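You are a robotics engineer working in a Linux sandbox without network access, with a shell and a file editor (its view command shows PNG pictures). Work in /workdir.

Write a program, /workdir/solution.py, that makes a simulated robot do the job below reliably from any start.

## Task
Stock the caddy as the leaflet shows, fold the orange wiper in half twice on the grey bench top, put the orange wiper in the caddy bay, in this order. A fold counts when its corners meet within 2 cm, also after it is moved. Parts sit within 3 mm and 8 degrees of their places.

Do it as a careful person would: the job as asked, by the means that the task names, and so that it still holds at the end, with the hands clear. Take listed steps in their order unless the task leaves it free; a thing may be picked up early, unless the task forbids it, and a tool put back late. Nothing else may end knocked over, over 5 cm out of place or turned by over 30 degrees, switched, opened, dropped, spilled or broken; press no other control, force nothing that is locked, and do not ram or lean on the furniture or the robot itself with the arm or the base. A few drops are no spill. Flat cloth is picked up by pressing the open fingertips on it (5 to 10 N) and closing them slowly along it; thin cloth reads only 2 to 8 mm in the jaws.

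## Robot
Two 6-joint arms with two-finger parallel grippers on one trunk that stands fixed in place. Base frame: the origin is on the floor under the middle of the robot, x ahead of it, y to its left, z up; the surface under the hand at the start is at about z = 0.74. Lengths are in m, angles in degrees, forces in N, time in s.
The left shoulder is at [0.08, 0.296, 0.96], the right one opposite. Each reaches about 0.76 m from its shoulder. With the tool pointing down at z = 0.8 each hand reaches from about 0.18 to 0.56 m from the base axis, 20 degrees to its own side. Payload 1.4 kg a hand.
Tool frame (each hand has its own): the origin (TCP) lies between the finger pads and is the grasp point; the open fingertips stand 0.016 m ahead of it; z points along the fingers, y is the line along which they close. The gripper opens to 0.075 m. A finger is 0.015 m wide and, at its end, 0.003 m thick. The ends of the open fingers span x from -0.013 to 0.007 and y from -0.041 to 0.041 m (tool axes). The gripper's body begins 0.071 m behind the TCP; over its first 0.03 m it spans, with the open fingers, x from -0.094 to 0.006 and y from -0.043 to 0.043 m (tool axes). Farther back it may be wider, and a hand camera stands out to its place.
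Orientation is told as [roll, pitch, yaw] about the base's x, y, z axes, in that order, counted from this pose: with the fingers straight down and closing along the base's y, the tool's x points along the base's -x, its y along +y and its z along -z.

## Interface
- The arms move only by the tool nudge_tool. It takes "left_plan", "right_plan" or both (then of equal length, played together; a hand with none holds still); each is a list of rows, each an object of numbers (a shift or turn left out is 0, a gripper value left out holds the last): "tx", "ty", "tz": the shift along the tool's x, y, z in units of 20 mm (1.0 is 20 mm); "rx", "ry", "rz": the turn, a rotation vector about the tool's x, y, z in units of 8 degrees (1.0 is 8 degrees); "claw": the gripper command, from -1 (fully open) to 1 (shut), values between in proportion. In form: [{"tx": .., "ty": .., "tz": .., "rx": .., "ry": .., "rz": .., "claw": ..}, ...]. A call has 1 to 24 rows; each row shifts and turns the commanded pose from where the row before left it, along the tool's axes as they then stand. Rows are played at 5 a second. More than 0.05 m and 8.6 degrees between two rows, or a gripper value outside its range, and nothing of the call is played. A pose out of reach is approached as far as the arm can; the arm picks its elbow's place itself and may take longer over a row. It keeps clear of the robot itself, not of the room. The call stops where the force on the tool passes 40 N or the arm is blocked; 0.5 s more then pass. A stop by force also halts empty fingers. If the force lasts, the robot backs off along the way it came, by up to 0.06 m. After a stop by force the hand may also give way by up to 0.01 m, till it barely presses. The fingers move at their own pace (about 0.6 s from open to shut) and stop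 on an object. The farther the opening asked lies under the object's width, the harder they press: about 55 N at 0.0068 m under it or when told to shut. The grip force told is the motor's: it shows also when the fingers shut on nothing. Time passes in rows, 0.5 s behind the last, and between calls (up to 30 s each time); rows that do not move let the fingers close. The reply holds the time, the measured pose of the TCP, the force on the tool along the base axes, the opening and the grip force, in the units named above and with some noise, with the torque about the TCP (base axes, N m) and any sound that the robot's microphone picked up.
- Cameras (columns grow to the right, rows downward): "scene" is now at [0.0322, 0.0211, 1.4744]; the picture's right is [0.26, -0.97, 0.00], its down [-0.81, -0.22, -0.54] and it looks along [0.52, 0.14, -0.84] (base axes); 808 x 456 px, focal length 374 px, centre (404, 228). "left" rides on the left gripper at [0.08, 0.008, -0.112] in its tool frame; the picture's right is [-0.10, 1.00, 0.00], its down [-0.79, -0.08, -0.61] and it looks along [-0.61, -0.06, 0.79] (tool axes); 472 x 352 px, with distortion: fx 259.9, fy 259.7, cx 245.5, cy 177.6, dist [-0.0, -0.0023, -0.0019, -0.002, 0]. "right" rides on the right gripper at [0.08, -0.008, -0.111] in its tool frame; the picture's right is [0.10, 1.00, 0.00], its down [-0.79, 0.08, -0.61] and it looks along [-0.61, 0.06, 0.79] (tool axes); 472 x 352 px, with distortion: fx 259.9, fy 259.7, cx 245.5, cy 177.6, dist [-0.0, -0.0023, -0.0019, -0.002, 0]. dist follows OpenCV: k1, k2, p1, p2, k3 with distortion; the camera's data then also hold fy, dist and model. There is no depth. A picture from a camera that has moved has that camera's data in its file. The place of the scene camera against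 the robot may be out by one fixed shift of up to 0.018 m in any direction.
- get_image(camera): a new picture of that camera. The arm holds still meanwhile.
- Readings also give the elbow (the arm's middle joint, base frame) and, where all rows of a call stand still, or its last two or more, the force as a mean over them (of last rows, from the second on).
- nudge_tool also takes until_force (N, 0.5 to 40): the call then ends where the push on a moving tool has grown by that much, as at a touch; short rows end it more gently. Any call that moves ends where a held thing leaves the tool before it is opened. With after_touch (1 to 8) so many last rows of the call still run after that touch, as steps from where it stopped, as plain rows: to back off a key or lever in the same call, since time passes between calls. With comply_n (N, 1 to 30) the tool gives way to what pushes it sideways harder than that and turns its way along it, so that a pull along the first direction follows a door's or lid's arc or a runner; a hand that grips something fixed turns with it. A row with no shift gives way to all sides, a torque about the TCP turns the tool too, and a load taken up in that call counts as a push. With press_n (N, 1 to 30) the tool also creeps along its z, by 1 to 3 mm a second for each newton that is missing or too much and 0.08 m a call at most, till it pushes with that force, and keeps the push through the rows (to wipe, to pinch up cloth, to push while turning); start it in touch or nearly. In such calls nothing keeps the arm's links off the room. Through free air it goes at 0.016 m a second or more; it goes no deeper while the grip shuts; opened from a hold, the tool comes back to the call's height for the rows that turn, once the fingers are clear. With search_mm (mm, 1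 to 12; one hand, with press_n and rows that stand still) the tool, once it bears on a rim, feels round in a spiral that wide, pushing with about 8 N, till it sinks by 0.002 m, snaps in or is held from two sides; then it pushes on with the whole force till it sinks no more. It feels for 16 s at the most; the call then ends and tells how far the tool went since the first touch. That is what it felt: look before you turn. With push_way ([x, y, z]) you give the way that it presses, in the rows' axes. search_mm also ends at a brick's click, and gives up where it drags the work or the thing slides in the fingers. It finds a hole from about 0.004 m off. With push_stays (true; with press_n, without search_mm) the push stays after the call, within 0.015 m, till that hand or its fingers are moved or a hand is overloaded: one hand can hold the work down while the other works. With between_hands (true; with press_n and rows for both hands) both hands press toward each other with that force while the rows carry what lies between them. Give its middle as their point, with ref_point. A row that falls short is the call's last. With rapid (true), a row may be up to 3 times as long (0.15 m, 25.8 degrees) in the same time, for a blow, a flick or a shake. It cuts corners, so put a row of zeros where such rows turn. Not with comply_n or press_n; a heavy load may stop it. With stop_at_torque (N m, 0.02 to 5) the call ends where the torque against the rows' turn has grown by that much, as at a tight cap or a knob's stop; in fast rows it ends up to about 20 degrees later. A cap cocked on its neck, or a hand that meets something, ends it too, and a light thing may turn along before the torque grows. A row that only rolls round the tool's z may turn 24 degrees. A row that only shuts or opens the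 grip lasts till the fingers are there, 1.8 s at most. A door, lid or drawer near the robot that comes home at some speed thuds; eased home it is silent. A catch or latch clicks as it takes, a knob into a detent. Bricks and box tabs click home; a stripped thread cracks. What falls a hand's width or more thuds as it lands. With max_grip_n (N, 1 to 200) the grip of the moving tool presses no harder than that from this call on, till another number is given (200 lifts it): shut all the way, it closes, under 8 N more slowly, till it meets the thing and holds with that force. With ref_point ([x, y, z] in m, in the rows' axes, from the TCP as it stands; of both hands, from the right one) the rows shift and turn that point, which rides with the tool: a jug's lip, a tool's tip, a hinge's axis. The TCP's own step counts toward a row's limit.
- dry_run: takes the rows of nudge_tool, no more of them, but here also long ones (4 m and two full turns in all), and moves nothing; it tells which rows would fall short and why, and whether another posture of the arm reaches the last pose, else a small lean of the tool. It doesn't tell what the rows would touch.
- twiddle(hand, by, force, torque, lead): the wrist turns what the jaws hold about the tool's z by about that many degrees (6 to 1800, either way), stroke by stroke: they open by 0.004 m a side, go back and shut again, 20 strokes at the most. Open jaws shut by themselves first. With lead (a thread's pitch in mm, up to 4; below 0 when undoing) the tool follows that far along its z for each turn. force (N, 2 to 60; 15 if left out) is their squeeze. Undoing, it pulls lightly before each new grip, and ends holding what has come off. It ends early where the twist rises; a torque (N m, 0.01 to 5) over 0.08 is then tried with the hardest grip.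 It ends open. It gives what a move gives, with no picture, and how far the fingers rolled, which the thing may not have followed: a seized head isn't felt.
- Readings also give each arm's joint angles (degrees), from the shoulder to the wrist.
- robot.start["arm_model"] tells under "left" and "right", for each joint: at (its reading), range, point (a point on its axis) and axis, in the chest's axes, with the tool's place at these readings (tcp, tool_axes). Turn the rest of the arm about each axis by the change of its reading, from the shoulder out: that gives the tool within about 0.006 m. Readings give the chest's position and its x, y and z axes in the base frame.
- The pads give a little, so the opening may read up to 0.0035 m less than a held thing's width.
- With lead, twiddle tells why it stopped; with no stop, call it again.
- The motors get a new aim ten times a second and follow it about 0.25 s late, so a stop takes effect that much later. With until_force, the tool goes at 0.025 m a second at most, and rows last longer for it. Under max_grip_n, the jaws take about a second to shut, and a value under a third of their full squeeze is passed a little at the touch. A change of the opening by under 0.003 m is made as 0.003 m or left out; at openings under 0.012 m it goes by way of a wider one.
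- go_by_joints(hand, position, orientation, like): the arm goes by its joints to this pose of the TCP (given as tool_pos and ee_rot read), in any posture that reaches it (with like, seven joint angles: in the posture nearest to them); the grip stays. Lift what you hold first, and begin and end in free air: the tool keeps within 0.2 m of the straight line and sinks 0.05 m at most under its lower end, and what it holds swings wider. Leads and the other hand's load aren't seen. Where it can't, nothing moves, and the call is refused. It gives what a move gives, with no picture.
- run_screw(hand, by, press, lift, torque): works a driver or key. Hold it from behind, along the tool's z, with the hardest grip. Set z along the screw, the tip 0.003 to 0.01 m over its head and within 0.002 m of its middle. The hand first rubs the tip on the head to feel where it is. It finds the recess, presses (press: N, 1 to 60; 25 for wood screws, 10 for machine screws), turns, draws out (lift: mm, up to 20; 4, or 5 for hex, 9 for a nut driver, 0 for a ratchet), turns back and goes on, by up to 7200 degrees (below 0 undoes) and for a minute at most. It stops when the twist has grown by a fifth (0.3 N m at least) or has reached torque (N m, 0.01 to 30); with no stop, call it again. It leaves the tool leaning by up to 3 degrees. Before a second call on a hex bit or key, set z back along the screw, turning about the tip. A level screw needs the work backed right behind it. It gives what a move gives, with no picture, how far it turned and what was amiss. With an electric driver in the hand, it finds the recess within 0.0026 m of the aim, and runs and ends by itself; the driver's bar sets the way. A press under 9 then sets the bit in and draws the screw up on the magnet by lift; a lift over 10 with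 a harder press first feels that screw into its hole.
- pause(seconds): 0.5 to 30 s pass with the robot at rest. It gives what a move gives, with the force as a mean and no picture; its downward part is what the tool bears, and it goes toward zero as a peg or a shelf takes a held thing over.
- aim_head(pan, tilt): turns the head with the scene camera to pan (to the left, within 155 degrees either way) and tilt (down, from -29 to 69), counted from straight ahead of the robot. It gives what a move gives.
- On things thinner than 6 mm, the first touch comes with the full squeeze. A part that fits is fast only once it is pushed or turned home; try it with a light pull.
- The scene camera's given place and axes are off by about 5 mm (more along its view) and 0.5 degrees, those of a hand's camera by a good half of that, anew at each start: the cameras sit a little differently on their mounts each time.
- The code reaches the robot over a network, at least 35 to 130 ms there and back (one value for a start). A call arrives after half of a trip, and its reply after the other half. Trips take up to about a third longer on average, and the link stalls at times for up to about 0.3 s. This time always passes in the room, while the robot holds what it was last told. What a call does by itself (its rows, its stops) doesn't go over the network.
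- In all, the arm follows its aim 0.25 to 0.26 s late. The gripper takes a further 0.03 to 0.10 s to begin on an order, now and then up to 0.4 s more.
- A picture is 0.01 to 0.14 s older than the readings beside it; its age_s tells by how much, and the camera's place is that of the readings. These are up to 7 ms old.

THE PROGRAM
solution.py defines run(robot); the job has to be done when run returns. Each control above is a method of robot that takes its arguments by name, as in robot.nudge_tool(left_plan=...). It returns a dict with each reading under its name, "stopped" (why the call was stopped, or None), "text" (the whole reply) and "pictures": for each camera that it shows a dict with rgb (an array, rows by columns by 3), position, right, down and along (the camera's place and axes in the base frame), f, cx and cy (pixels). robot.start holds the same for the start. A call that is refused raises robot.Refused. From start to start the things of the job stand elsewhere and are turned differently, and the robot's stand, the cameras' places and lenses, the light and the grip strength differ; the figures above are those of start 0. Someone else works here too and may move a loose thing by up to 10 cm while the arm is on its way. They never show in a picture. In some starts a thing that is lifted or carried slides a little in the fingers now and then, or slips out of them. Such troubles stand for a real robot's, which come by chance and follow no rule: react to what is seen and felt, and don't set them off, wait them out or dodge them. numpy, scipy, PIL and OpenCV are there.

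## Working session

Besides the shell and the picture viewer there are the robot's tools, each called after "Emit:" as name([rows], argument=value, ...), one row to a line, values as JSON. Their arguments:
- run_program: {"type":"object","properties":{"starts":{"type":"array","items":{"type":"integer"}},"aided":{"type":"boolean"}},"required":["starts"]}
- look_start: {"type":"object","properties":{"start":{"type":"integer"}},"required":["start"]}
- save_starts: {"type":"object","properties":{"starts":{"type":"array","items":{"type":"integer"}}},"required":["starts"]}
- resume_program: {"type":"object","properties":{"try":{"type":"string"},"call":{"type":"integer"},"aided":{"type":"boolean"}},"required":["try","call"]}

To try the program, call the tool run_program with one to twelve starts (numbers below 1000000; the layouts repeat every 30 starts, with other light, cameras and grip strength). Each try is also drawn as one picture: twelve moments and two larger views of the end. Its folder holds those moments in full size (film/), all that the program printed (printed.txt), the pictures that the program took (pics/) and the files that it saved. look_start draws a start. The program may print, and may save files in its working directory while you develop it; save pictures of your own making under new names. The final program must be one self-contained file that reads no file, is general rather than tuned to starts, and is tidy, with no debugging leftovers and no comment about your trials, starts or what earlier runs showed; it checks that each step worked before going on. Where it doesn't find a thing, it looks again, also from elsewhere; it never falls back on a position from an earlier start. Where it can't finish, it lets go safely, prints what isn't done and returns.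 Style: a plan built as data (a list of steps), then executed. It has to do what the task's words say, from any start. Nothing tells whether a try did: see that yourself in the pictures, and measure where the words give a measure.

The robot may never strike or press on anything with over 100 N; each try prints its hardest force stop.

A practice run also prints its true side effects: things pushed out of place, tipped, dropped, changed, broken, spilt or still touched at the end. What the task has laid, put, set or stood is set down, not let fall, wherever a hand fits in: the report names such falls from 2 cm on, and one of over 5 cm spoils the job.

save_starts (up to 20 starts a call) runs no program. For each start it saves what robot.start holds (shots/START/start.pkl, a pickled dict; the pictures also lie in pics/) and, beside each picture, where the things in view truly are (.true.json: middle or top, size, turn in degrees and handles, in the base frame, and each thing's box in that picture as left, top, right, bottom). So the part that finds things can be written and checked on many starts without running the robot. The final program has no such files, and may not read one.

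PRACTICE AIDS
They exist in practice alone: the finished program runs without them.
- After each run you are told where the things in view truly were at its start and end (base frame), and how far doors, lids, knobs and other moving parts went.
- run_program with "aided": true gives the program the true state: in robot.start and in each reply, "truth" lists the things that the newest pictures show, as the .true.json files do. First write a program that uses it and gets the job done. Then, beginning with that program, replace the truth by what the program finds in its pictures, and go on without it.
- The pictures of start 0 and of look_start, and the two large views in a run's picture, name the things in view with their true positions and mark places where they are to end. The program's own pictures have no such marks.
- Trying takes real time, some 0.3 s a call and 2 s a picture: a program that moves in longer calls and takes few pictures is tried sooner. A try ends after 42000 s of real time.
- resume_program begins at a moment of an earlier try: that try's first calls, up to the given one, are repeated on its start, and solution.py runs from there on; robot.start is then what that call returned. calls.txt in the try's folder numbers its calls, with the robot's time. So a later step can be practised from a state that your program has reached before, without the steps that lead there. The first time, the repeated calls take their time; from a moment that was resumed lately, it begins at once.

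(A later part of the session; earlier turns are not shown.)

Emit:
resume_program(try="105_start10", call=64, aided=true)

```text
start 10: the program ran to its end; ended at 208 s after 38 calls; force stops 0; side effects: none; picture: runs/107_start10/film.png
truly, at the start (base frame, m): oil bottle middle [0.657, 0.218, 0.784], turned -141.0 degrees; spirit bottle middle [0.432, 0.379, 0.778], turned 60.0 degrees; grease pot middle [0.621, 0.282, 0.764], turned 175.0 degrees; polish bottle middle [0.462, 0.266, 0.774], turned -141.0 degrees; brass brush middle [0.516, 0.292, 0.781], turned -58.0 degrees; go gauge middle [0.35, 0.187, 0.773], turned -100.0 degrees; loupe middle [0.541, 0.198, 0.761], turned 136.0 degrees; no-go gauge middle [0.447, 0.313, 0.773], turned -69.0 degrees; bristle brush middle [0.448, 0.192, 0.781], turned -62.0 degrees; orange wiper middle [0.545, -0.233, 0.762], its own corners [[0.55, -0.249, 0.741], [0.5, -0.331, 0.749], [0.569, -0.22, 0.741], [0.552, -0.126, 0.741]], 21% lying open; grey bench top top [0.648, -0.16, 0.74], turned -90.0 degrees; caddy bay top [0.448, 0.055, 0.744], turned -90.0 degrees; care caddy middle [0.498, 0.055, 0.752], turned -90.0 degrees
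truly, at the end (base frame, m): oil bottle middle [0.657, 0.218, 0.784], turned -141.0 degrees; spirit bottle middle [0.432, 0.379, 0.778], turned 60.0 degrees; grease pot middle [0.621, 0.282, 0.764], turned 175.0 degrees; polish bottle middle [0.462, 0.266, 0.774], turned -141.0 degrees; swab tube middle [0.716, 0.376, 0.78], turned 49.0 degrees; brass brush middle [0.516, 0.292, 0.781], turned -58.0 degrees; go gauge middle [0.35, 0.187, 0.773], turned -100.0 degrees; loupe middle [0.541, 0.198, 0.761], turned 136.0 degrees; no-go gauge middle [0.447, 0.313, 0.773], turned -69.0 degrees; bristle brush middle [0.448, 0.192, 0.781], turned -62.0 degrees; orange wiper middle [0.521, -0.202, 0.744], its own corners [[0.657, -0.062, 0.758], [0.631, -0.33, 0.764], [0.402, -0.319, 0.741], [0.372, -0.064, 0.752]], 89% lying open; grey bench top top [0.648, -0.16, 0.74], turned -90.0 degrees; caddy bay top [0.448, 0.055, 0.744], turned -90.0 degrees
```

```bash
cd /workdir/dev; ./L.sh 1 'chosen|edge off|closed|hem |back|aims|wiper down|strip err|track'; R=$(ls ../runs | tail -1); ls ../runs/$R | grep pkl | tr '\n' ' '; python3 full.py 5 0.65 $R:1,2,3,4,5,6,7,8,9,10
```

```text
== 107_start10
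c2 hem 180 [0.003 0.002 0.002 0.009] 0.74
c2 chosen 4.3 [(-94, 30, ([ 0.4416, -0.117 ])), (-94, 0, ([ 0.4272, -0.3214]))]
c2 track left 9 0.6
c2 track right 9 0.0
c4 edge off -0.0047227517356257555 61
c5 edge off -0.008065477850270729 61
c11 wiper closed [[0.447, -0.084, 0.755], [0.437, -0.358, 0.741], [0.611, -0.343, 0.743], [0.589, -0.077, 0.744]] 0.63 0.767 
c12 closed [0.0022, 0.0022]
c12 track left 11 5.7
c12 track right 11 1.7
c14 track left 6 0.0
c14 track right 6 0.0
c16 # back None {'left': ([ 0.2606, -0.1299, 0.8326]), 'right': ([ 0.2572, -0.3355, 0.8299])}
c16 wiper back [[0.252, -0.094, 0.843], [0.25, -0.368, 0.83], [0.49, -0.378, 0.741], [0.495, -0.089, 0.741]] 0.8 0.846 
c16 track left 11 3.7
c16 track right 11 1.7
c18 track left 6 0.0
c18 track right 6 0.0
c20 # back None {'left': ([ 0.2634, -0.1321, 0.8264]), 'right': ([ 0.257 , -0.3378, 0.8316])}
c20 wiper back [[0.255, -0.096, 0.837], [0.25, -0.371, 0.831], [0.492, -0.388, 0.741], [0.505, -0.1, 0.741]] 0.82 0.845 
c20 track left 11 5.3
c20 track right 11 2.1
c22 track left 6 0.0
c22 track right 6 0.0
c24 # back None {'left': ([ 0.2635, -0.1332, 0.8254]), 'right': ([ 0.26 , -0.3363, 0.8358])}
c24 wiper back [[0.256, -0.097, 0.836], [0.253, -0.37, 0.835], [0.493, -0.39, 0.741], [0.504, -0.1, 0.741]] 0.82 0.849 
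c24 track left 11 5.3
c24 track right 11 2.4
c26 track left 6 0.0
c26 track right 6 0.0
c28 # back None {'left': ([ 0.2646, -0.1308, 0.8252]), 'right': ([ 0.2593, -0.3338, 0.8333])}
c28 wiper back [[0.258, -0.095, 0.836], [0.253, -0.366, 0.833], [0.492, -0.387, 0.741], [0.504, -0.097, 0.741]] 0.81 0.847 
c28 track left 11 0.0
c28 track right 11 0.7
c31 track left 7 6.5
c31 track right 7 0.0
c34 track left 9 0.0
c34 track right 9 0.0
c35 TROUBLE fold1 the wiper does not lie smooth
c36 track left 4 0.0
c36 track right 4 0.0
c38 strip errors (along, out) [([0.657, -0.062], [21.0, -268.0, -6.0]), ([0.372, -0.064], [-34.0, -254.0, 11.0])]
c38 RESULT fold1 False
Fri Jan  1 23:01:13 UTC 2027
s000_cal.pkl v000_scene.pkl v001_scene.pkl v002_left.pkl v003_right.pkl v004_left.pkl v005_right.pkl v006_scene.pkl v007_scene.pkl v008_scene.pkl v009_scene.pkl v010_scene.pkl v011_scene.pkl v012_scene.pkl v013_scene.pkl v014_scene.pkl v015_scene.pkl 
```

View /workdir/view/v.png

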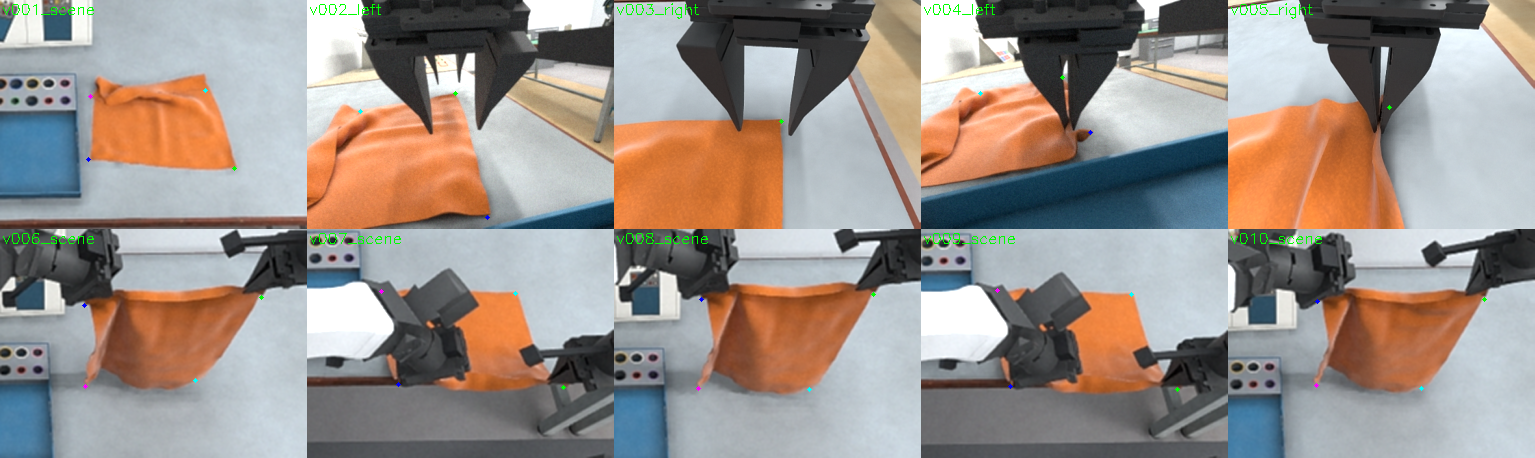

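```bash
cd /workdir/dev; sed -n '/def hidden/,/^$/p' src/20_view.py; cat > t1.py <<'EOF'
from rooms import *
v=load_view('../runs/107_start10/v007_scene.pkl')
for n,y0 in ((10,-0.085),(25,-0.085),(5,0.0)):
  room=room_of(n,True)
  for hd,lean in ((-90,30),(-90,45),(-90,55),(-90,65),(-75,55),(-60,55)):
    p=at_tip(np.array([0.255,y0-0.045,0.832]),tool_axes(hd,lean)); b=balls_at('left',p,0.003); v.arms_in_view=[b]
    xs=np.arange(0.36,0.53,0.02)
    print(n,hd,lean,in_reach('left',p[:3,3],p[:3,:3]),round(float(room.clearance(b)),3),''.join('x' if h else '.' for h in v.hidden(np.c_[xs,0*xs+y0+0.005,0*xs+0.742])),''.join('x' if h else '.' for h in v.hidden(np.c_[xs,0*xs+y0-0.06,0*xs+0.742])),np.round(joints_at('left',p)))
EOF
python3 t1.py
```

```text
    def hidden(self, points):
        """Which points an arm may hide, other than the one that carries the camera."""
        rays, hidden = unit(points - self.eye), np.zeros(points.shape[:-1], bool)
        for middles, radii in self.arms_in_view:
            ahead = rays @ (middles - self.eye).T
            aside = ((middles - self.eye) ** 2).sum(1) - ahead**2
            hidden |= ((aside < (1.3 * radii + 0.005) ** 2) & (ahead > 0)
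                       & (ahead < np.linalg.norm(points - self.eye, axis=-1, keepdims=True))).any(-1)
        return hidden

10 -90 30 True 0.041 xxxxxxxxx xxxxxxxxx [ 63.  33.  94.  26.  77. -24.]
10 -90 45 True 0.041 xxxxxxxx. xxxxxxxxx [ 60.  26. 113.   0.  69. -22.]
10 -90 55 True 0.041 xxxxxxxx. xxxx..... [ 58.  24. 124. -18.  64. -20.]
10 -90 65 True 0.025 xxxx..... xxx...... [ 56.  26. 132. -39.  59. -16.]
10 -75 55 True 0.025 xxxxx.... xxxx..... [ 62.  22. 128. -25.  80.  -7.]
10 -60 55 True 0.0 xx....... xxx...... [ 68.  22. 128. -25.  96.   4.]
25 -90 30 True 0.041 xxxxxxxxx xxxxxxxxx [ 63.  33.  94.  26.  77. -24.]
25 -90 45 True 0.041 xxxxxxxx. xxxxxxxxx [ 60.  26. 113.   0.  69. -22.]
25 -90 55 True 0.041 xxxxxxxx. xxxx..... [ 58.  24. 124. -18.  64. -20.]
25 -90 65 True 0.025 xxxx..... xxx...... [ 56.  26. 132. -39.  59. -16.]
25 -75 55 True 0.025 xxxxx.... xxxx..... [ 62.  22. 128. -25.  80.  -7.]
25 -60 55 True 0.0 xx....... xxx...... [ 68.  22. 128. -25.  96.   4.]
5 -90 30 True 0.041 xxxxxxxxx xxxxxxxxx [ 57.  19. 115.  20.  74. -30.]
5 -90 45 True 0.041 xxxxxxxxx xxxx..... [ 52.  13. 131.  -2.  64. -29.]
5 -90 55 True 0.041 xxx...... xxx...... [ 49.  12. 140. -19.  58. -26.]
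5 -90 65 True 0.022 xxxx..... ......... [ 46.  16. 148. -41.  51. -22.]
5 -75 55 True 0.025 xxx...... x........ [ 54.  10. 145. -28.  73. -12.]
5 -60 55 True 0.0 xxx...... x........ [ 61.   9. 147. -31.  91.   0.]
```

```bash
cd /workdir/dev; ls; wc -l src/*.py; cat src/66_folding.py
```

```text
B.sh
FF.sh
L.sh
RR.sh
S.sh
SS.sh
V.sh
build.py
c1.py
c10.py
c11.py
c12.py
c12lib.py
c13.py
c14.py
c14lib.py
c15.py
c16.py
c17.py
c18.py
c19.py
c2.py
c20.py
c21.py
c22.py
c23.py
c24.py
c25.py
c26.py
c27.py
c28.py
c29.py
c3.py
c30.py
c31.py
c32.py
c33.py
c34.py
c35.py
c36.py
c37.py
c38.py
c39.py
c4.py
c40.py
c41.py
c42.py
c43.py
c43lib.py
c44.py
c45t.py
c46t.py
c47t.py
c48t.py
c49.py
c5.py
c50t.py
c6.py
c7.py
c8.py
c8lib.py
c9.py
cal.pkl
calcache.pkl
chk.py
crop.py
cu.py
cur.py
cyc.py
dbg.py
e.py
e1.py
e2.py
e3.py
e4.py
e5.py
e6.py
empty.py
explore.py
f1.py
f2.py
f3.py
f4.py
f5.py
fit1.py
fit2.py
fit3.py
fit4.py
fit5.py
full.py
g1.py
g2.py
geo0.py
hand0.py
heaps.py
k1.py
k2.py
k3.py
k4.py
k5.py
keepD.pkl
kin.py
lib.py
mm.py
mock.py
mont.py
mv.py
old_62.py
old_62b.py
old_62e.py
old_64e.py
old_64f.py
old_66.py
old_66_folding.py
old_66b.py
old_66c.py
old_66d.py
old_66e.py
old_66f.py
old_arm.py
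old_fold1.py
old_fold2.py
old_handling.py
old_wiper.py
old_wiper2.py
old_wiper3.py
p1.py
p1fit.py
parts0.py
parts1.py
rooms.py
sc.py
src
sv.py
t1.py
t2.py
t_f.py
t_r.py
t_s.py
t_u.py
t_vp.py
tips0.py
trk.py
tu.py
  107 src/00_head.py
  304 src/10_arm.py
  115 src/20_view.py
  131 src/25_things.py
  281 src/30_deck.py
  201 src/35_parts.py
  175 src/40_room.py
  137 src/60_wiper.py
  200 src/62_handling.py
  176 src/64_spreading.py
  172 src/66_folding.py
 1999 total
# ---------------------------------------------------------------- folding the wiper

HALF_SIDE = WIPER_SIDE / 2
# An edge is gathered this far from the cloth's own corners, and this deep.
CORNER_GAP, GATHER_DEPTH = 0.045, 0.032
# The ways of the two folds: the share of the distance gone, and the height.
FIRST_FLIP = [(0.17, 0.085), (0.36, 0.07), (0.55, 0.056), (0.72, 0.047), (0.88, 0.034), (0.96, 0.022), (1, 0.008)]
SECOND_FLIP = [(0.07, 0.026), (0.18, 0.04), (0.33, 0.05), (0.5, 0.054), (0.67, 0.051), (0.82, 0.043), (0.91, 0.034), (0.96, 0.025), (1, 0.012)]


@dataclass
class Hem:
    """An edge of the wiper, with a corner for each hand of someone who faces it from outside."""

    corners: dict

    @classmethod
    def toward(cls, outline, heading):
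        return cls({hand: outline.frame[(outline.frame @ level(heading - 45 * side)).argmax()] for hand, side in SIDE.items()})

    @property
    def middle(self):
        return np.mean(list(self.corners.values()), 0)

    @property
    def along(self):
        return unit(self.corners["right"] - self.corners["left"])

    @property
    def inward(self):
        return np.cross(UP, self.along)

    def beside(self, corner):
        """The point of the edge at which it is gathered near a corner."""
        return self.corners[corner] + SIDE[corner] * CORNER_GAP * self.along


def smooth_hem(outline, heading, depth, within):
    """The hem that faces a heading, if it has its full length and the cloth lies smooth for a depth behind it."""
    for left, right in permutations(outline.corners, 2):
        hem = Hem({"left": left.point, "right": right.point})
        offsets = (outline.points - hem.middle) @ np.c_[hem.along, hem.inward]
        along, inward = offsets[offsets[:, 1] < depth].T
        flaws = [abs(np.linalg.norm(left.point - right.point) - WIPER_SIDE), left.blunt, right.blunt,
                 np.abs(np.minimum(HALF_SIDE - np.abs(along), inward)).max()]
        if hem.inward @ level(heading) < -0.75 and max(flaws) < 0.1: dbg('hem', heading, np.round(flaws, 3), round(outline.area / WIPER_SIDE**2, 2))  #dbg
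        if hem.inward @ level(heading) < -0.75 and max(flaws) < within:
            return hem


def near_hem(outline):
    return smooth_hem(outline, 180, 0.04, 0.016)


def edge_gathers(hem, hands, plies):
    """Pinches that take all plies near corners of an edge: one fingertip pins them, the other sweeps along the bench."""
    opening = GATHER_DEPTH + 0.008
    return {hand: Pinch(at_height(hem.beside(corner) + (GATHER_DEPTH - opening / 2) * hem.inward, BENCH_Z + 0.0015), hem.inward,
                        opening, hem.inward * opening / 2, rise=plies * PLY - 0.0005, weight=4.0) for hand, corner in hands.items()}


def squaring(room, hem):
    """The motion that takes the near hem to the middle of the first fold's way."""
    return taking(hem.corners["left"], -90 - heading_of(hem.along), np.array([0.39, working_corner(room)[1], WIPER_Z]))


def lies_open(room, outline):
    """Whether the cloth lies mostly open, with a smooth near hem that the hands can take."""
    hem = near_hem(outline)
    if hem is None or outline.area < 0.5 * WIPER_SIDE**2 or min(corner[0] for corner in hem.corners.values()) < room.front + 0.008:
        return False
    pinches = edge_gathers(hem, dict(zip(SIDE, SIDE)), 1)
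    return best_holds(room, {hand: [pinch] for hand, pinch in pinches.items()}, motions=[squaring(room, hem)])[1] < 40


def lies_halved(room, outline):
    return outline.misfit(WIPER_SIDE, HALF_SIDE - 0.01) < 0.02


def lies_quartered(room, outline):
    return outline.misfit(HALF_SIDE - 0.005, HALF_SIDE - 0.005) < 0.025


def lies_in_bay(room, outline):
    offsets = carry(np.linalg.inv(room.caddy), outline.points) - BAY_MIDDLE
    return lies_quartered(room, outline) and np.abs(offsets[:, :2]).max() < BAY_HALF + 0.008


def gather_edge(rig, room, hem, hands, plies, motions=()):
    """Gather an edge near the corners that hands tells, where a look from close by shows it."""
    pinches = {hand: [pinch] for hand, pinch in edge_gathers(hem, hands, plies).items()}
    holds = choose_holds(room, pinches, None if "left" in hands else rig.arms["left"].balls, motions)
    hover_over(rig, room, holds, 0.04)
    for hand, point in zip(hands, map(hem.beside, hands.values())):
        closer = Outline(rig.look(hand), point)
        along, inward = ((closer.points[closer.sure] - point) @ way for way in (hem.along, hem.inward))
        near = (np.abs(along) < 0.03) & (np.abs(inward) < 0.02)
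        if near.sum() < 15:
            raise Trouble("the wiper is not where it was")
        dbg('edge off', np.median(inward[near]), near.sum())  #dbg
        holds[hand] = holds[hand].moved(pose_of(np.median(inward[near]) * hem.inward))
    return close_on(rig, holds)


def unroll(rig, hands, way):
    """Let go of a curled edge, so that it falls flat along a way."""
    [rig.look(hand) for hand in hands]; FE('down')  #dbg
    openings = line(0.003, 0.045, 6)
    rig.press({hand: [shifted(rig.arms[hand].pose, each / 2 * way) for each in openings] for hand in hands}, {},
              dict.fromkeys(hands, openings), rest=2)
    rig.shift(dict.fromkeys(hands, 0.05 * UP), step=0.012)


def fold_first(rig, room, outline, attempt):
    """Take the near hem, draw the cloth back until its far half lies smooth and in reach, and bring the hem over."""
    near = near_hem(outline)
    motion = squaring(room, near)
    holds = gather_edge(rig, room, near, dict(zip(SIDE, SIDE)), 1, [motion])
    grips = {hand: np.array([near.along, near.inward]) @ (hold.pinch.at(0) - near.corners[hand]) for hand, hold in holds.items()}
    axes = {hand: hold.moved(motion).axes for hand, hold in holds.items()}
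    backs = {hand: np.array([0.255, hold.moved(motion).pinch.at(0)[1], WIPER_Z + 0.09]) for hand, hold in holds.items()}
    for count in range(4):
        if count or outline.area < 0.85 * WIPER_SIDE**2:
            draw_along(rig, room, backs, axes, level(180), 0.26, 0.02 * count)
        else:
            lead_wiper(rig, room, {hand: line(tip + 0.03 * UP, backs[hand], 4) for hand, tip in tips(rig).items()}, axes)
        far = smooth_hem(Outline(rig.look("scene")), 0, 0.09, 0.011)
        dbg('# back', far and far.corners, tips(rig)); W('back')  #dbg
        if far and far.middle[0] - tips(rig)["left"][0] > 0.21:
            break
    else:
        lay_away(rig, room, span_of(rig))
        raise Trouble("the wiper does not lie smooth")
    aims = {hand: far.corners[other(hand)] - along * far.along + (inward - 0.008) * far.inward for hand, (along, inward) in grips.items()}
    starts = tips(rig)
    lead_wiper(rig, room, {hand: [at_height(starts[hand] + share * (aim - starts[hand]), WIPER_Z + up) for share, up in FIRST_FLIP]
                           for hand, aim in aims.items()}, axes, step=0.02, rest=2)
    dbg('aims', aims, tips(rig))  #dbg
    unroll(rig, SIDE, -far.inward)


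def fold_second(rig, room, outline, attempt):
    """Bring the doubled cloth's left end over onto its right one, low and with its edge curled up."""
    end, goal = Hem.toward(outline, 90), Hem.toward(outline, -90)
    hold = gather_edge(rig, room, end, {"right": "left"}, 2)["right"]
    start = hold.pinch.at(0)
    aim = at_height(goal.beside("right") + (GATHER_DEPTH - 0.013) * goal.inward, start[2])
    lead_wiper(rig, room, {"right": [start + share * (aim - start) + up * UP for share, up in SECOND_FLIP]}, {"right": hold.axes}, step=0.02, rest=2)
    unroll(rig, ["right"], -goal.inward)


def stow_wiper(rig, room, outline, attempt):
    """Lift the folded cloth by its open end and lay it out in the bay, from the left to the right."""
    end = Hem.toward(outline, -90)
    hold = gather_edge(rig, room, end, {"right": "right"}, 4)["right"]
    way = level(heading_of(room.caddy[:3, 0]) - 80)
    aim = at_height(carry(room.caddy, BAY_MIDDLE + [0.07 - CORNER_GAP, GATHER_DEPTH - 0.072, 0]), BAY_Z + 0.004)
    upright = hold.moved(turn_about_z(heading_of(-way) - heading_of(end.inward))).axes
    axes = {"right": Rotation.from_rotvec(35 * np.cross(UP, way), degrees=True).as_matrix() @ upright}
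    stations = [(0.14, 0.185)] + [(1.08 * up, up) for up in np.linspace(0.125, 0.03, 5)] + [(0, 0.018)]
    track = [aim - back * way + up * UP for back, up in stations]
    start = tips(rig)["right"]
    rising = [start + back * end.inward + up * UP for back, up in ((0.02, 0.04), (0.06, 0.09), (0.09, 0.175))]
    lead_wiper(rig, room, {"right": rising}, {"right": hold.axes})
    lead_wiper(rig, room, {"right": line(rising[-1], track[0], 5)}, axes, rest=3)
    rig.look('scene'); FE('hanging')  #dbg
    lead_wiper(rig, room, {"right": track[1:]}, axes, step=0.02)
    pose, openings = rig.arms["right"].pose, line(0.008, 0.035, 5)
    rig.press({"right": [shifted(pose, 0.3 * each * UP) for each in openings]}, {}, {"right": openings}, rest=2)
    rig.look('right')  #dbg
    pose = rig.arms["right"].pose
    rig.move({"right": [shifted(pose, up * UP - 0.05 * pose[:3, 2]) for up in (0, 0.04)]}, step=0.012)
```

```bash
cd /workdir/dev; cat src/62_handling.py; cat c50t.py; cat c49.py; cat B.sh
```

```text
# ---------------------------------------------------------------- handling the wiper

PLEAT_OPENING = 0.040
PLY = 0.002
# Openings of the jaws: empty, the least with a good hold, the most with one ply, the most with any cloth.
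EMPTY, THINNEST, ONE_PLY, THICKEST = 0.0002, 0.0008, 0.0031, 0.018


@dataclass
class Pinch:
    """A grip on flat cloth: the place between the open fingertips and the way from the first to the second.

    Fingertips that stand on the cloth draw its top ply into a pleat; on the bench astride a corner they
    gather all plies. The hand moves by drift while its fingers close. facing, if given,
    tells which way round the hand has to stand. The second fingertip stands higher than the first by rise.
    """

    place: np.ndarray
    way: np.ndarray
    opening: float = PLEAT_OPENING
    drift: np.ndarray = field(default_factory=lambda: np.zeros(3))
    facing: np.ndarray = None
    cost: float = 0.0
    rise: float = 0.0
    weight: float = 7.0

    def at(self, opening):
        return self.place + self.drift * max(1 - opening / self.opening, 0)

    def moved(self, motion):
        turn = motion[:3, :3]
        return replace(self, place=carry(motion, self.place), way=turn @ self.way, drift=turn @ self.drift,
                       facing=None if self.facing is None else turn @ self.facing)


@dataclass
class Hold:
    """A pinch and the hand's heading and lean for it."""

    pinch: Pinch
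    heading: float
    lean: float
    cost: float = 0.0

    @property
    def axes(self):
        return tool_axes(self.heading, self.lean)

    def pose(self, opening=FULL_OPENING):
        roll = np.cross(self.pinch.way, UP) * self.pinch.rise / np.clip(opening + 0.003, 0.016, self.pinch.opening)
        return at_tip(self.pinch.at(opening), Rotation.from_rotvec(roll).as_matrix() @ self.axes)

    def moved(self, motion):
        return replace(self, pinch=self.pinch.moved(motion), heading=self.heading + heading_of(motion[:3, 0]))


def taking(start, turn, end):
    """The level motion that takes one point to another and turns about it."""
    return pose_of(end) @ turn_about_z(turn) @ pose_of(-start)


def tips(rig, hands=SIDE):
    return {hand: tip_of(rig.arms[hand].pose) for hand in hands}


def holds_for(room, hand, pinch, motions):
    """The ways in which a hand can take a pinch and undo it after motions, each with the arm's balls there."""
    holds = [Hold(replace(pinch, facing=level(heading)), heading, lean, pinch.cost + (lean / 25) ** 2)
             for heading in wrapped(heading_of(pinch.way) + np.array([-90, 90])) for lean in range(-20, 56, 5)
             if pinch.facing is None or pinch.facing @ level(heading) > -1e-6]
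    poses = np.array([[hold.pose(), hold.pose(0), shifted(hold.pose(), 0.04 * UP)] for hold in holds])
    poses = np.concatenate([poses] + [motion @ poses for motion in motions], 1)
    points, axes = poses[..., :3, 3], poses[..., :3, :3]
    fits = in_reach(hand, points, axes, spare=0.015, room=7).all(1)
    twists = wrapped(heading_of(axes[..., 1]) - 90 - heading_of(points - arm_root(hand)))
    balls = [arm_balls(hand, points[:, k], axes[:, k], pinch.opening * (k % 3 != 1)) for k in range(poses.shape[1])]
    costs = crowding(np.min([room.clearance(each) for each in balls], 0), 0.015) + ((twists / 70) ** 4).max(1)
    return [(replace(holds[k], cost=holds[k].cost + costs[k]), [(middles[k], radii) for middles, radii in balls])
            for k in np.flatnonzero(fits & (costs < 100))]


def best_holds(room, pinches, idle=None, motions=()):
    """The cheapest holds, out of several pinches for each hand, that keep the arms apart; and their cost.

    idle holds the balls of an arm that stays where it is.
    """
    options = [[option for pinch in some for option in holds_for(room, hand, pinch, motions)] for hand, some in pinches.items()]
    choices = [(sum(hold.cost for hold, _ in each), *zip(*each)) for each in product(*options)]
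    best, least = None, 200
    for cost, holds, balls in sorted(choices, key=lambda choice: choice[0]):
        if cost < least:
            cost += crowding(min(map(balls_apart, balls[0], repeat(idle) if idle else balls[1])) - 0.012, 0.025)
        if cost < least:
            best, least = dict(zip(pinches, holds)), cost
    return best, least


def choose_holds(room, pinches, idle=None, motions=()):
    holds, cost = best_holds(room, pinches, idle, motions)
    if holds is None:
        raise Trouble("the hands cannot take the wiper where it lies")
    dbg('chosen', round(cost, 1), [(round(h.heading), h.lean, h.pinch.place[:2]) for h in holds.values()])  #dbg
    return holds


def hover_over(rig, room, holds, height):
    travel(rig, room, {hand: shifted(hold.pose(), height * UP) for hand, hold in holds.items()},
           jaws={hand: hold.pinch.opening for hand, hold in holds.items()})


def touch_down(rig, poses, weights):
    """Bring fingertips straight down until they press with their weights; returns how far off they are."""
    rig.settle({hand: shifted(pose, 0.009 * UP) for hand, pose in poses.items()}, within=0.002, step=0.02)
    rig.press({hand: [shifted(pose, z * UP) for z in (0.006, 0.003, 0.001, 0, 0)] for hand, pose in poses.items()},
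              {hand: [-share * weights[hand] * UP for share in (0, 0, 0, 0.5, 1)] for hand in poses})
    misses = {hand: tips(rig)[hand] - tip_of(pose) for hand, pose in poses.items()}
    dbg('touch', {hand: (np.round(1e3 * misses[hand], 1), rig.arms[hand].force) for hand in poses})  #dbg
    return {hand: np.clip(miss, (-0.01, -0.01, -0.004), (0.01, 0.01, 0.03)) for hand, miss in misses.items()}


def lift_off(rig, weights, height=0.025, opening=None):
    """Take the weights off the fingertips before they rise, so that they do not skid."""
    rises, shares = (0, 0, 0.003, 0.01, height), (0.6, 0.2, 0, 0, 0)
    rig.press({hand: [shifted(rig.arms[hand].pose, rise * UP) for rise in rises] for hand in weights},
              {hand: [-share * weight * UP for share in shares] for hand, weight in weights.items()},
              None if opening is None else dict.fromkeys(weights, [opening] * len(rises)))


def close_on(rig, holds):
    """Press the fingertips on the cloth, close them along it and lift; returns the holds as they came about."""
    weights = {hand: hold.pinch.weight for hand, hold in holds.items()}
    misses = touch_down(rig, {hand: hold.pose() for hand, hold in holds.items()}, weights)
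    for until, push in ((0.014, 3.3), (0.0, 1.6)):
        for _ in range(3):
            count = int(max(max(rig.arms[hand].opening for hand in holds) - until, 0) / 0.0036) + 1
            openings = {hand: line(rig.arms[hand].opening, until, count) for hand in holds}
            ways = {hand: [shifted(hold.pose(each), misses[hand]) for each in openings[hand]] for hand, hold in holds.items()}
            forces = {hand: [push * unit(hold.pinch.drift) - weights[hand] * UP] * count for hand, hold in holds.items()}
            if not rig.press(ways, forces, openings):
                break
    [rig.look(hand) for hand in holds]; W('closed')  #dbg
    lift_off(rig, weights, opening=0.0)
    dbg('closed', [rig.arms[hand].opening for hand in holds])  #dbg
    if not all(THINNEST <= rig.arms[hand].opening < THICKEST for hand in holds):
        raise Trouble("the fingers did not catch the wiper")
    return {hand: hold.moved(pose_of(at_height(misses[hand], 0))) for hand, hold in holds.items()}


def lead_wiper(rig, room, tracks, ends, shares=None, step=0.025, **options):
    """Lead fingertips along equally long lists of points while the hands turn toward end axes."""
    wishes = {}
    for hand, track in tracks.items():
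        start = rig.arms[hand].pose
        end = at_tip(track[-1], ends[hand])
        shares = line(0, 1, len(track)) if shares is None else shares
        wishes[hand] = [at_tip(point, turning(hand, start, end, share)) for point, share in zip(track, shares)]
    follow(rig, room, wishes, step=step, **options)
    if any(rig.arms[hand].opening < EMPTY for hand in tracks):
        raise Trouble("the wiper slipped out of the fingers")


def line(start, end, count):
    return np.linspace(start, end, count + 1)[1:]


def carry_wiper(rig, room, tops, axes):
    """Lift the held cloth and bring the fingertips to their tops, turning it on the way."""
    starts = tips(rig, tops)
    first, last = (np.mean(list(each.values()), 0) for each in (starts, tops))
    shares = line(0, 1, 10)
    late, early = np.clip(1.6 * shares - 0.6, 0, 1), np.minimum(2 * shares, 1)
    across, up = (late, early) if last[2] > first[2] + 0.05 else (shares, shares**3)
    middles = first + (last - first) * np.c_[across, across, up]
    tracks = {}
    for hand in tops:
        out, goal = starts[hand] - first, tops[hand] - last
        turns = heading_of(out) + wrapped(heading_of(goal) - heading_of(out)) * across
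        spans = line(np.linalg.norm(out[:2]), np.linalg.norm(goal[:2]), len(shares))
        tracks[hand] = middles + level(turns) * spans[:, None] + shares[:, None] * goal[2] * UP
    lead_wiper(rig, room, tracks, axes, across, step=0.03, rest=3)


def span_of(rig):
    return np.linalg.norm(np.subtract(*tips(rig).values()))


def park(rig, room, hands=SIDE):
    travel(rig, room, {hand: park_pose(hand) for hand in hands})


def let_go(rig, room, hands=SIDE):
    """Bring held cloth down well within the bench's edge, open the hands and take them out of the way."""
    holding = {hand: tip for hand, tip in tips(rig, hands).items() if rig.arms[hand].opening < THICKEST and tip[2] > WIPER_Z + 0.035}
    with suppress(Trouble):
        if holding:
            inward = max(room.front + 0.15 - min(tip[0] for tip in holding.values()), 0) * level(0)
            tracks = {hand: [tip + inward / 2, *line(tip + inward, at_height(tip + inward, WIPER_Z + 0.02), 4)] for hand, tip in holding.items()}
            lead_wiper(rig, room, tracks, {hand: rig.arms[hand].pose[:3, :3] for hand in holding})
    rig.shift(dict.fromkeys(hands, 0.003 * UP), jaws=dict.fromkeys(hands, PLEAT_OPENING), rest=2)
    park(rig, room, hands)
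STEPS=[('spread',spread_wiper,lies_open),('fold1',fold_first,lies_halved),('fold2',fold_second,lies_quartered),('stow',stow_wiper,lies_in_bay)]
def cloth_loop(rig,room,index,steps):
    attempt=0; o=survey(rig,'start'); dbg('ready',index and STEPS[index-1][2](room,o))
    for _ in range(steps):
        name,do,check=STEPS[index]
        try:
            do(rig,room,o,attempt); park(rig,room)
        except Trouble as e:
            dbg('TROUBLE',name,e); let_go(rig,room)
        attempt+=name=='spread'
        o=survey(rig,name)
        if name=='fold1': SE('')
        holding=next((k for k in range(index,-1,-1) if STEPS[k][2](room,o)),-1)
        dbg('RESULT',name,holding==index)
        if holding<index: return
        index=holding+1
        if index==4: return
def run(robot):
    rig,caddy=dev_setup(robot,park=False); room=dev_room(caddy); rig.look('scene'); room=dev_room(caddy)
    cloth_loop(rig,room,ARGS)
STEPS=[('spread',spread_wiper,lies_open),('fold1',fold_first,lies_halved),('fold2',fold_second,lies_quartered),('stow',stow_wiper,lies_in_bay)]
def cloth_loop(rig,room,index,until):
    attempt=0; o=survey(rig,'start')
    while _D.time<until:
        name,do,check=STEPS[index]
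        try:
            do(rig,room,o,attempt); park(rig,room)
        except Trouble as e:
            dbg('TROUBLE',name,e); let_go(rig,room)
        attempt+=name=='spread'
        o=survey(rig,name)
        if name=='fold1': SE('')
        holding=next((k for k in range(index,-1,-1) if STEPS[k][2](room,o)),-1)
        dbg('RESULT',name,holding==index)
        index=holding+1
        if index==4: dbg('DONE'); index=0; attempt=0; 
def run(robot):
    rig,caddy=dev_setup(robot); room=dev_room(caddy)
    cloth_loop(rig,room,0,520)
#!/bin/bash
# B.sh template 'args' [start] [lib]
cd /workdir/dev; (cat ${4:-c43lib.py}; sed "s/ARGS/$2/" $1) > cur.py; python3 build.py cur.py ${3:-25}
```

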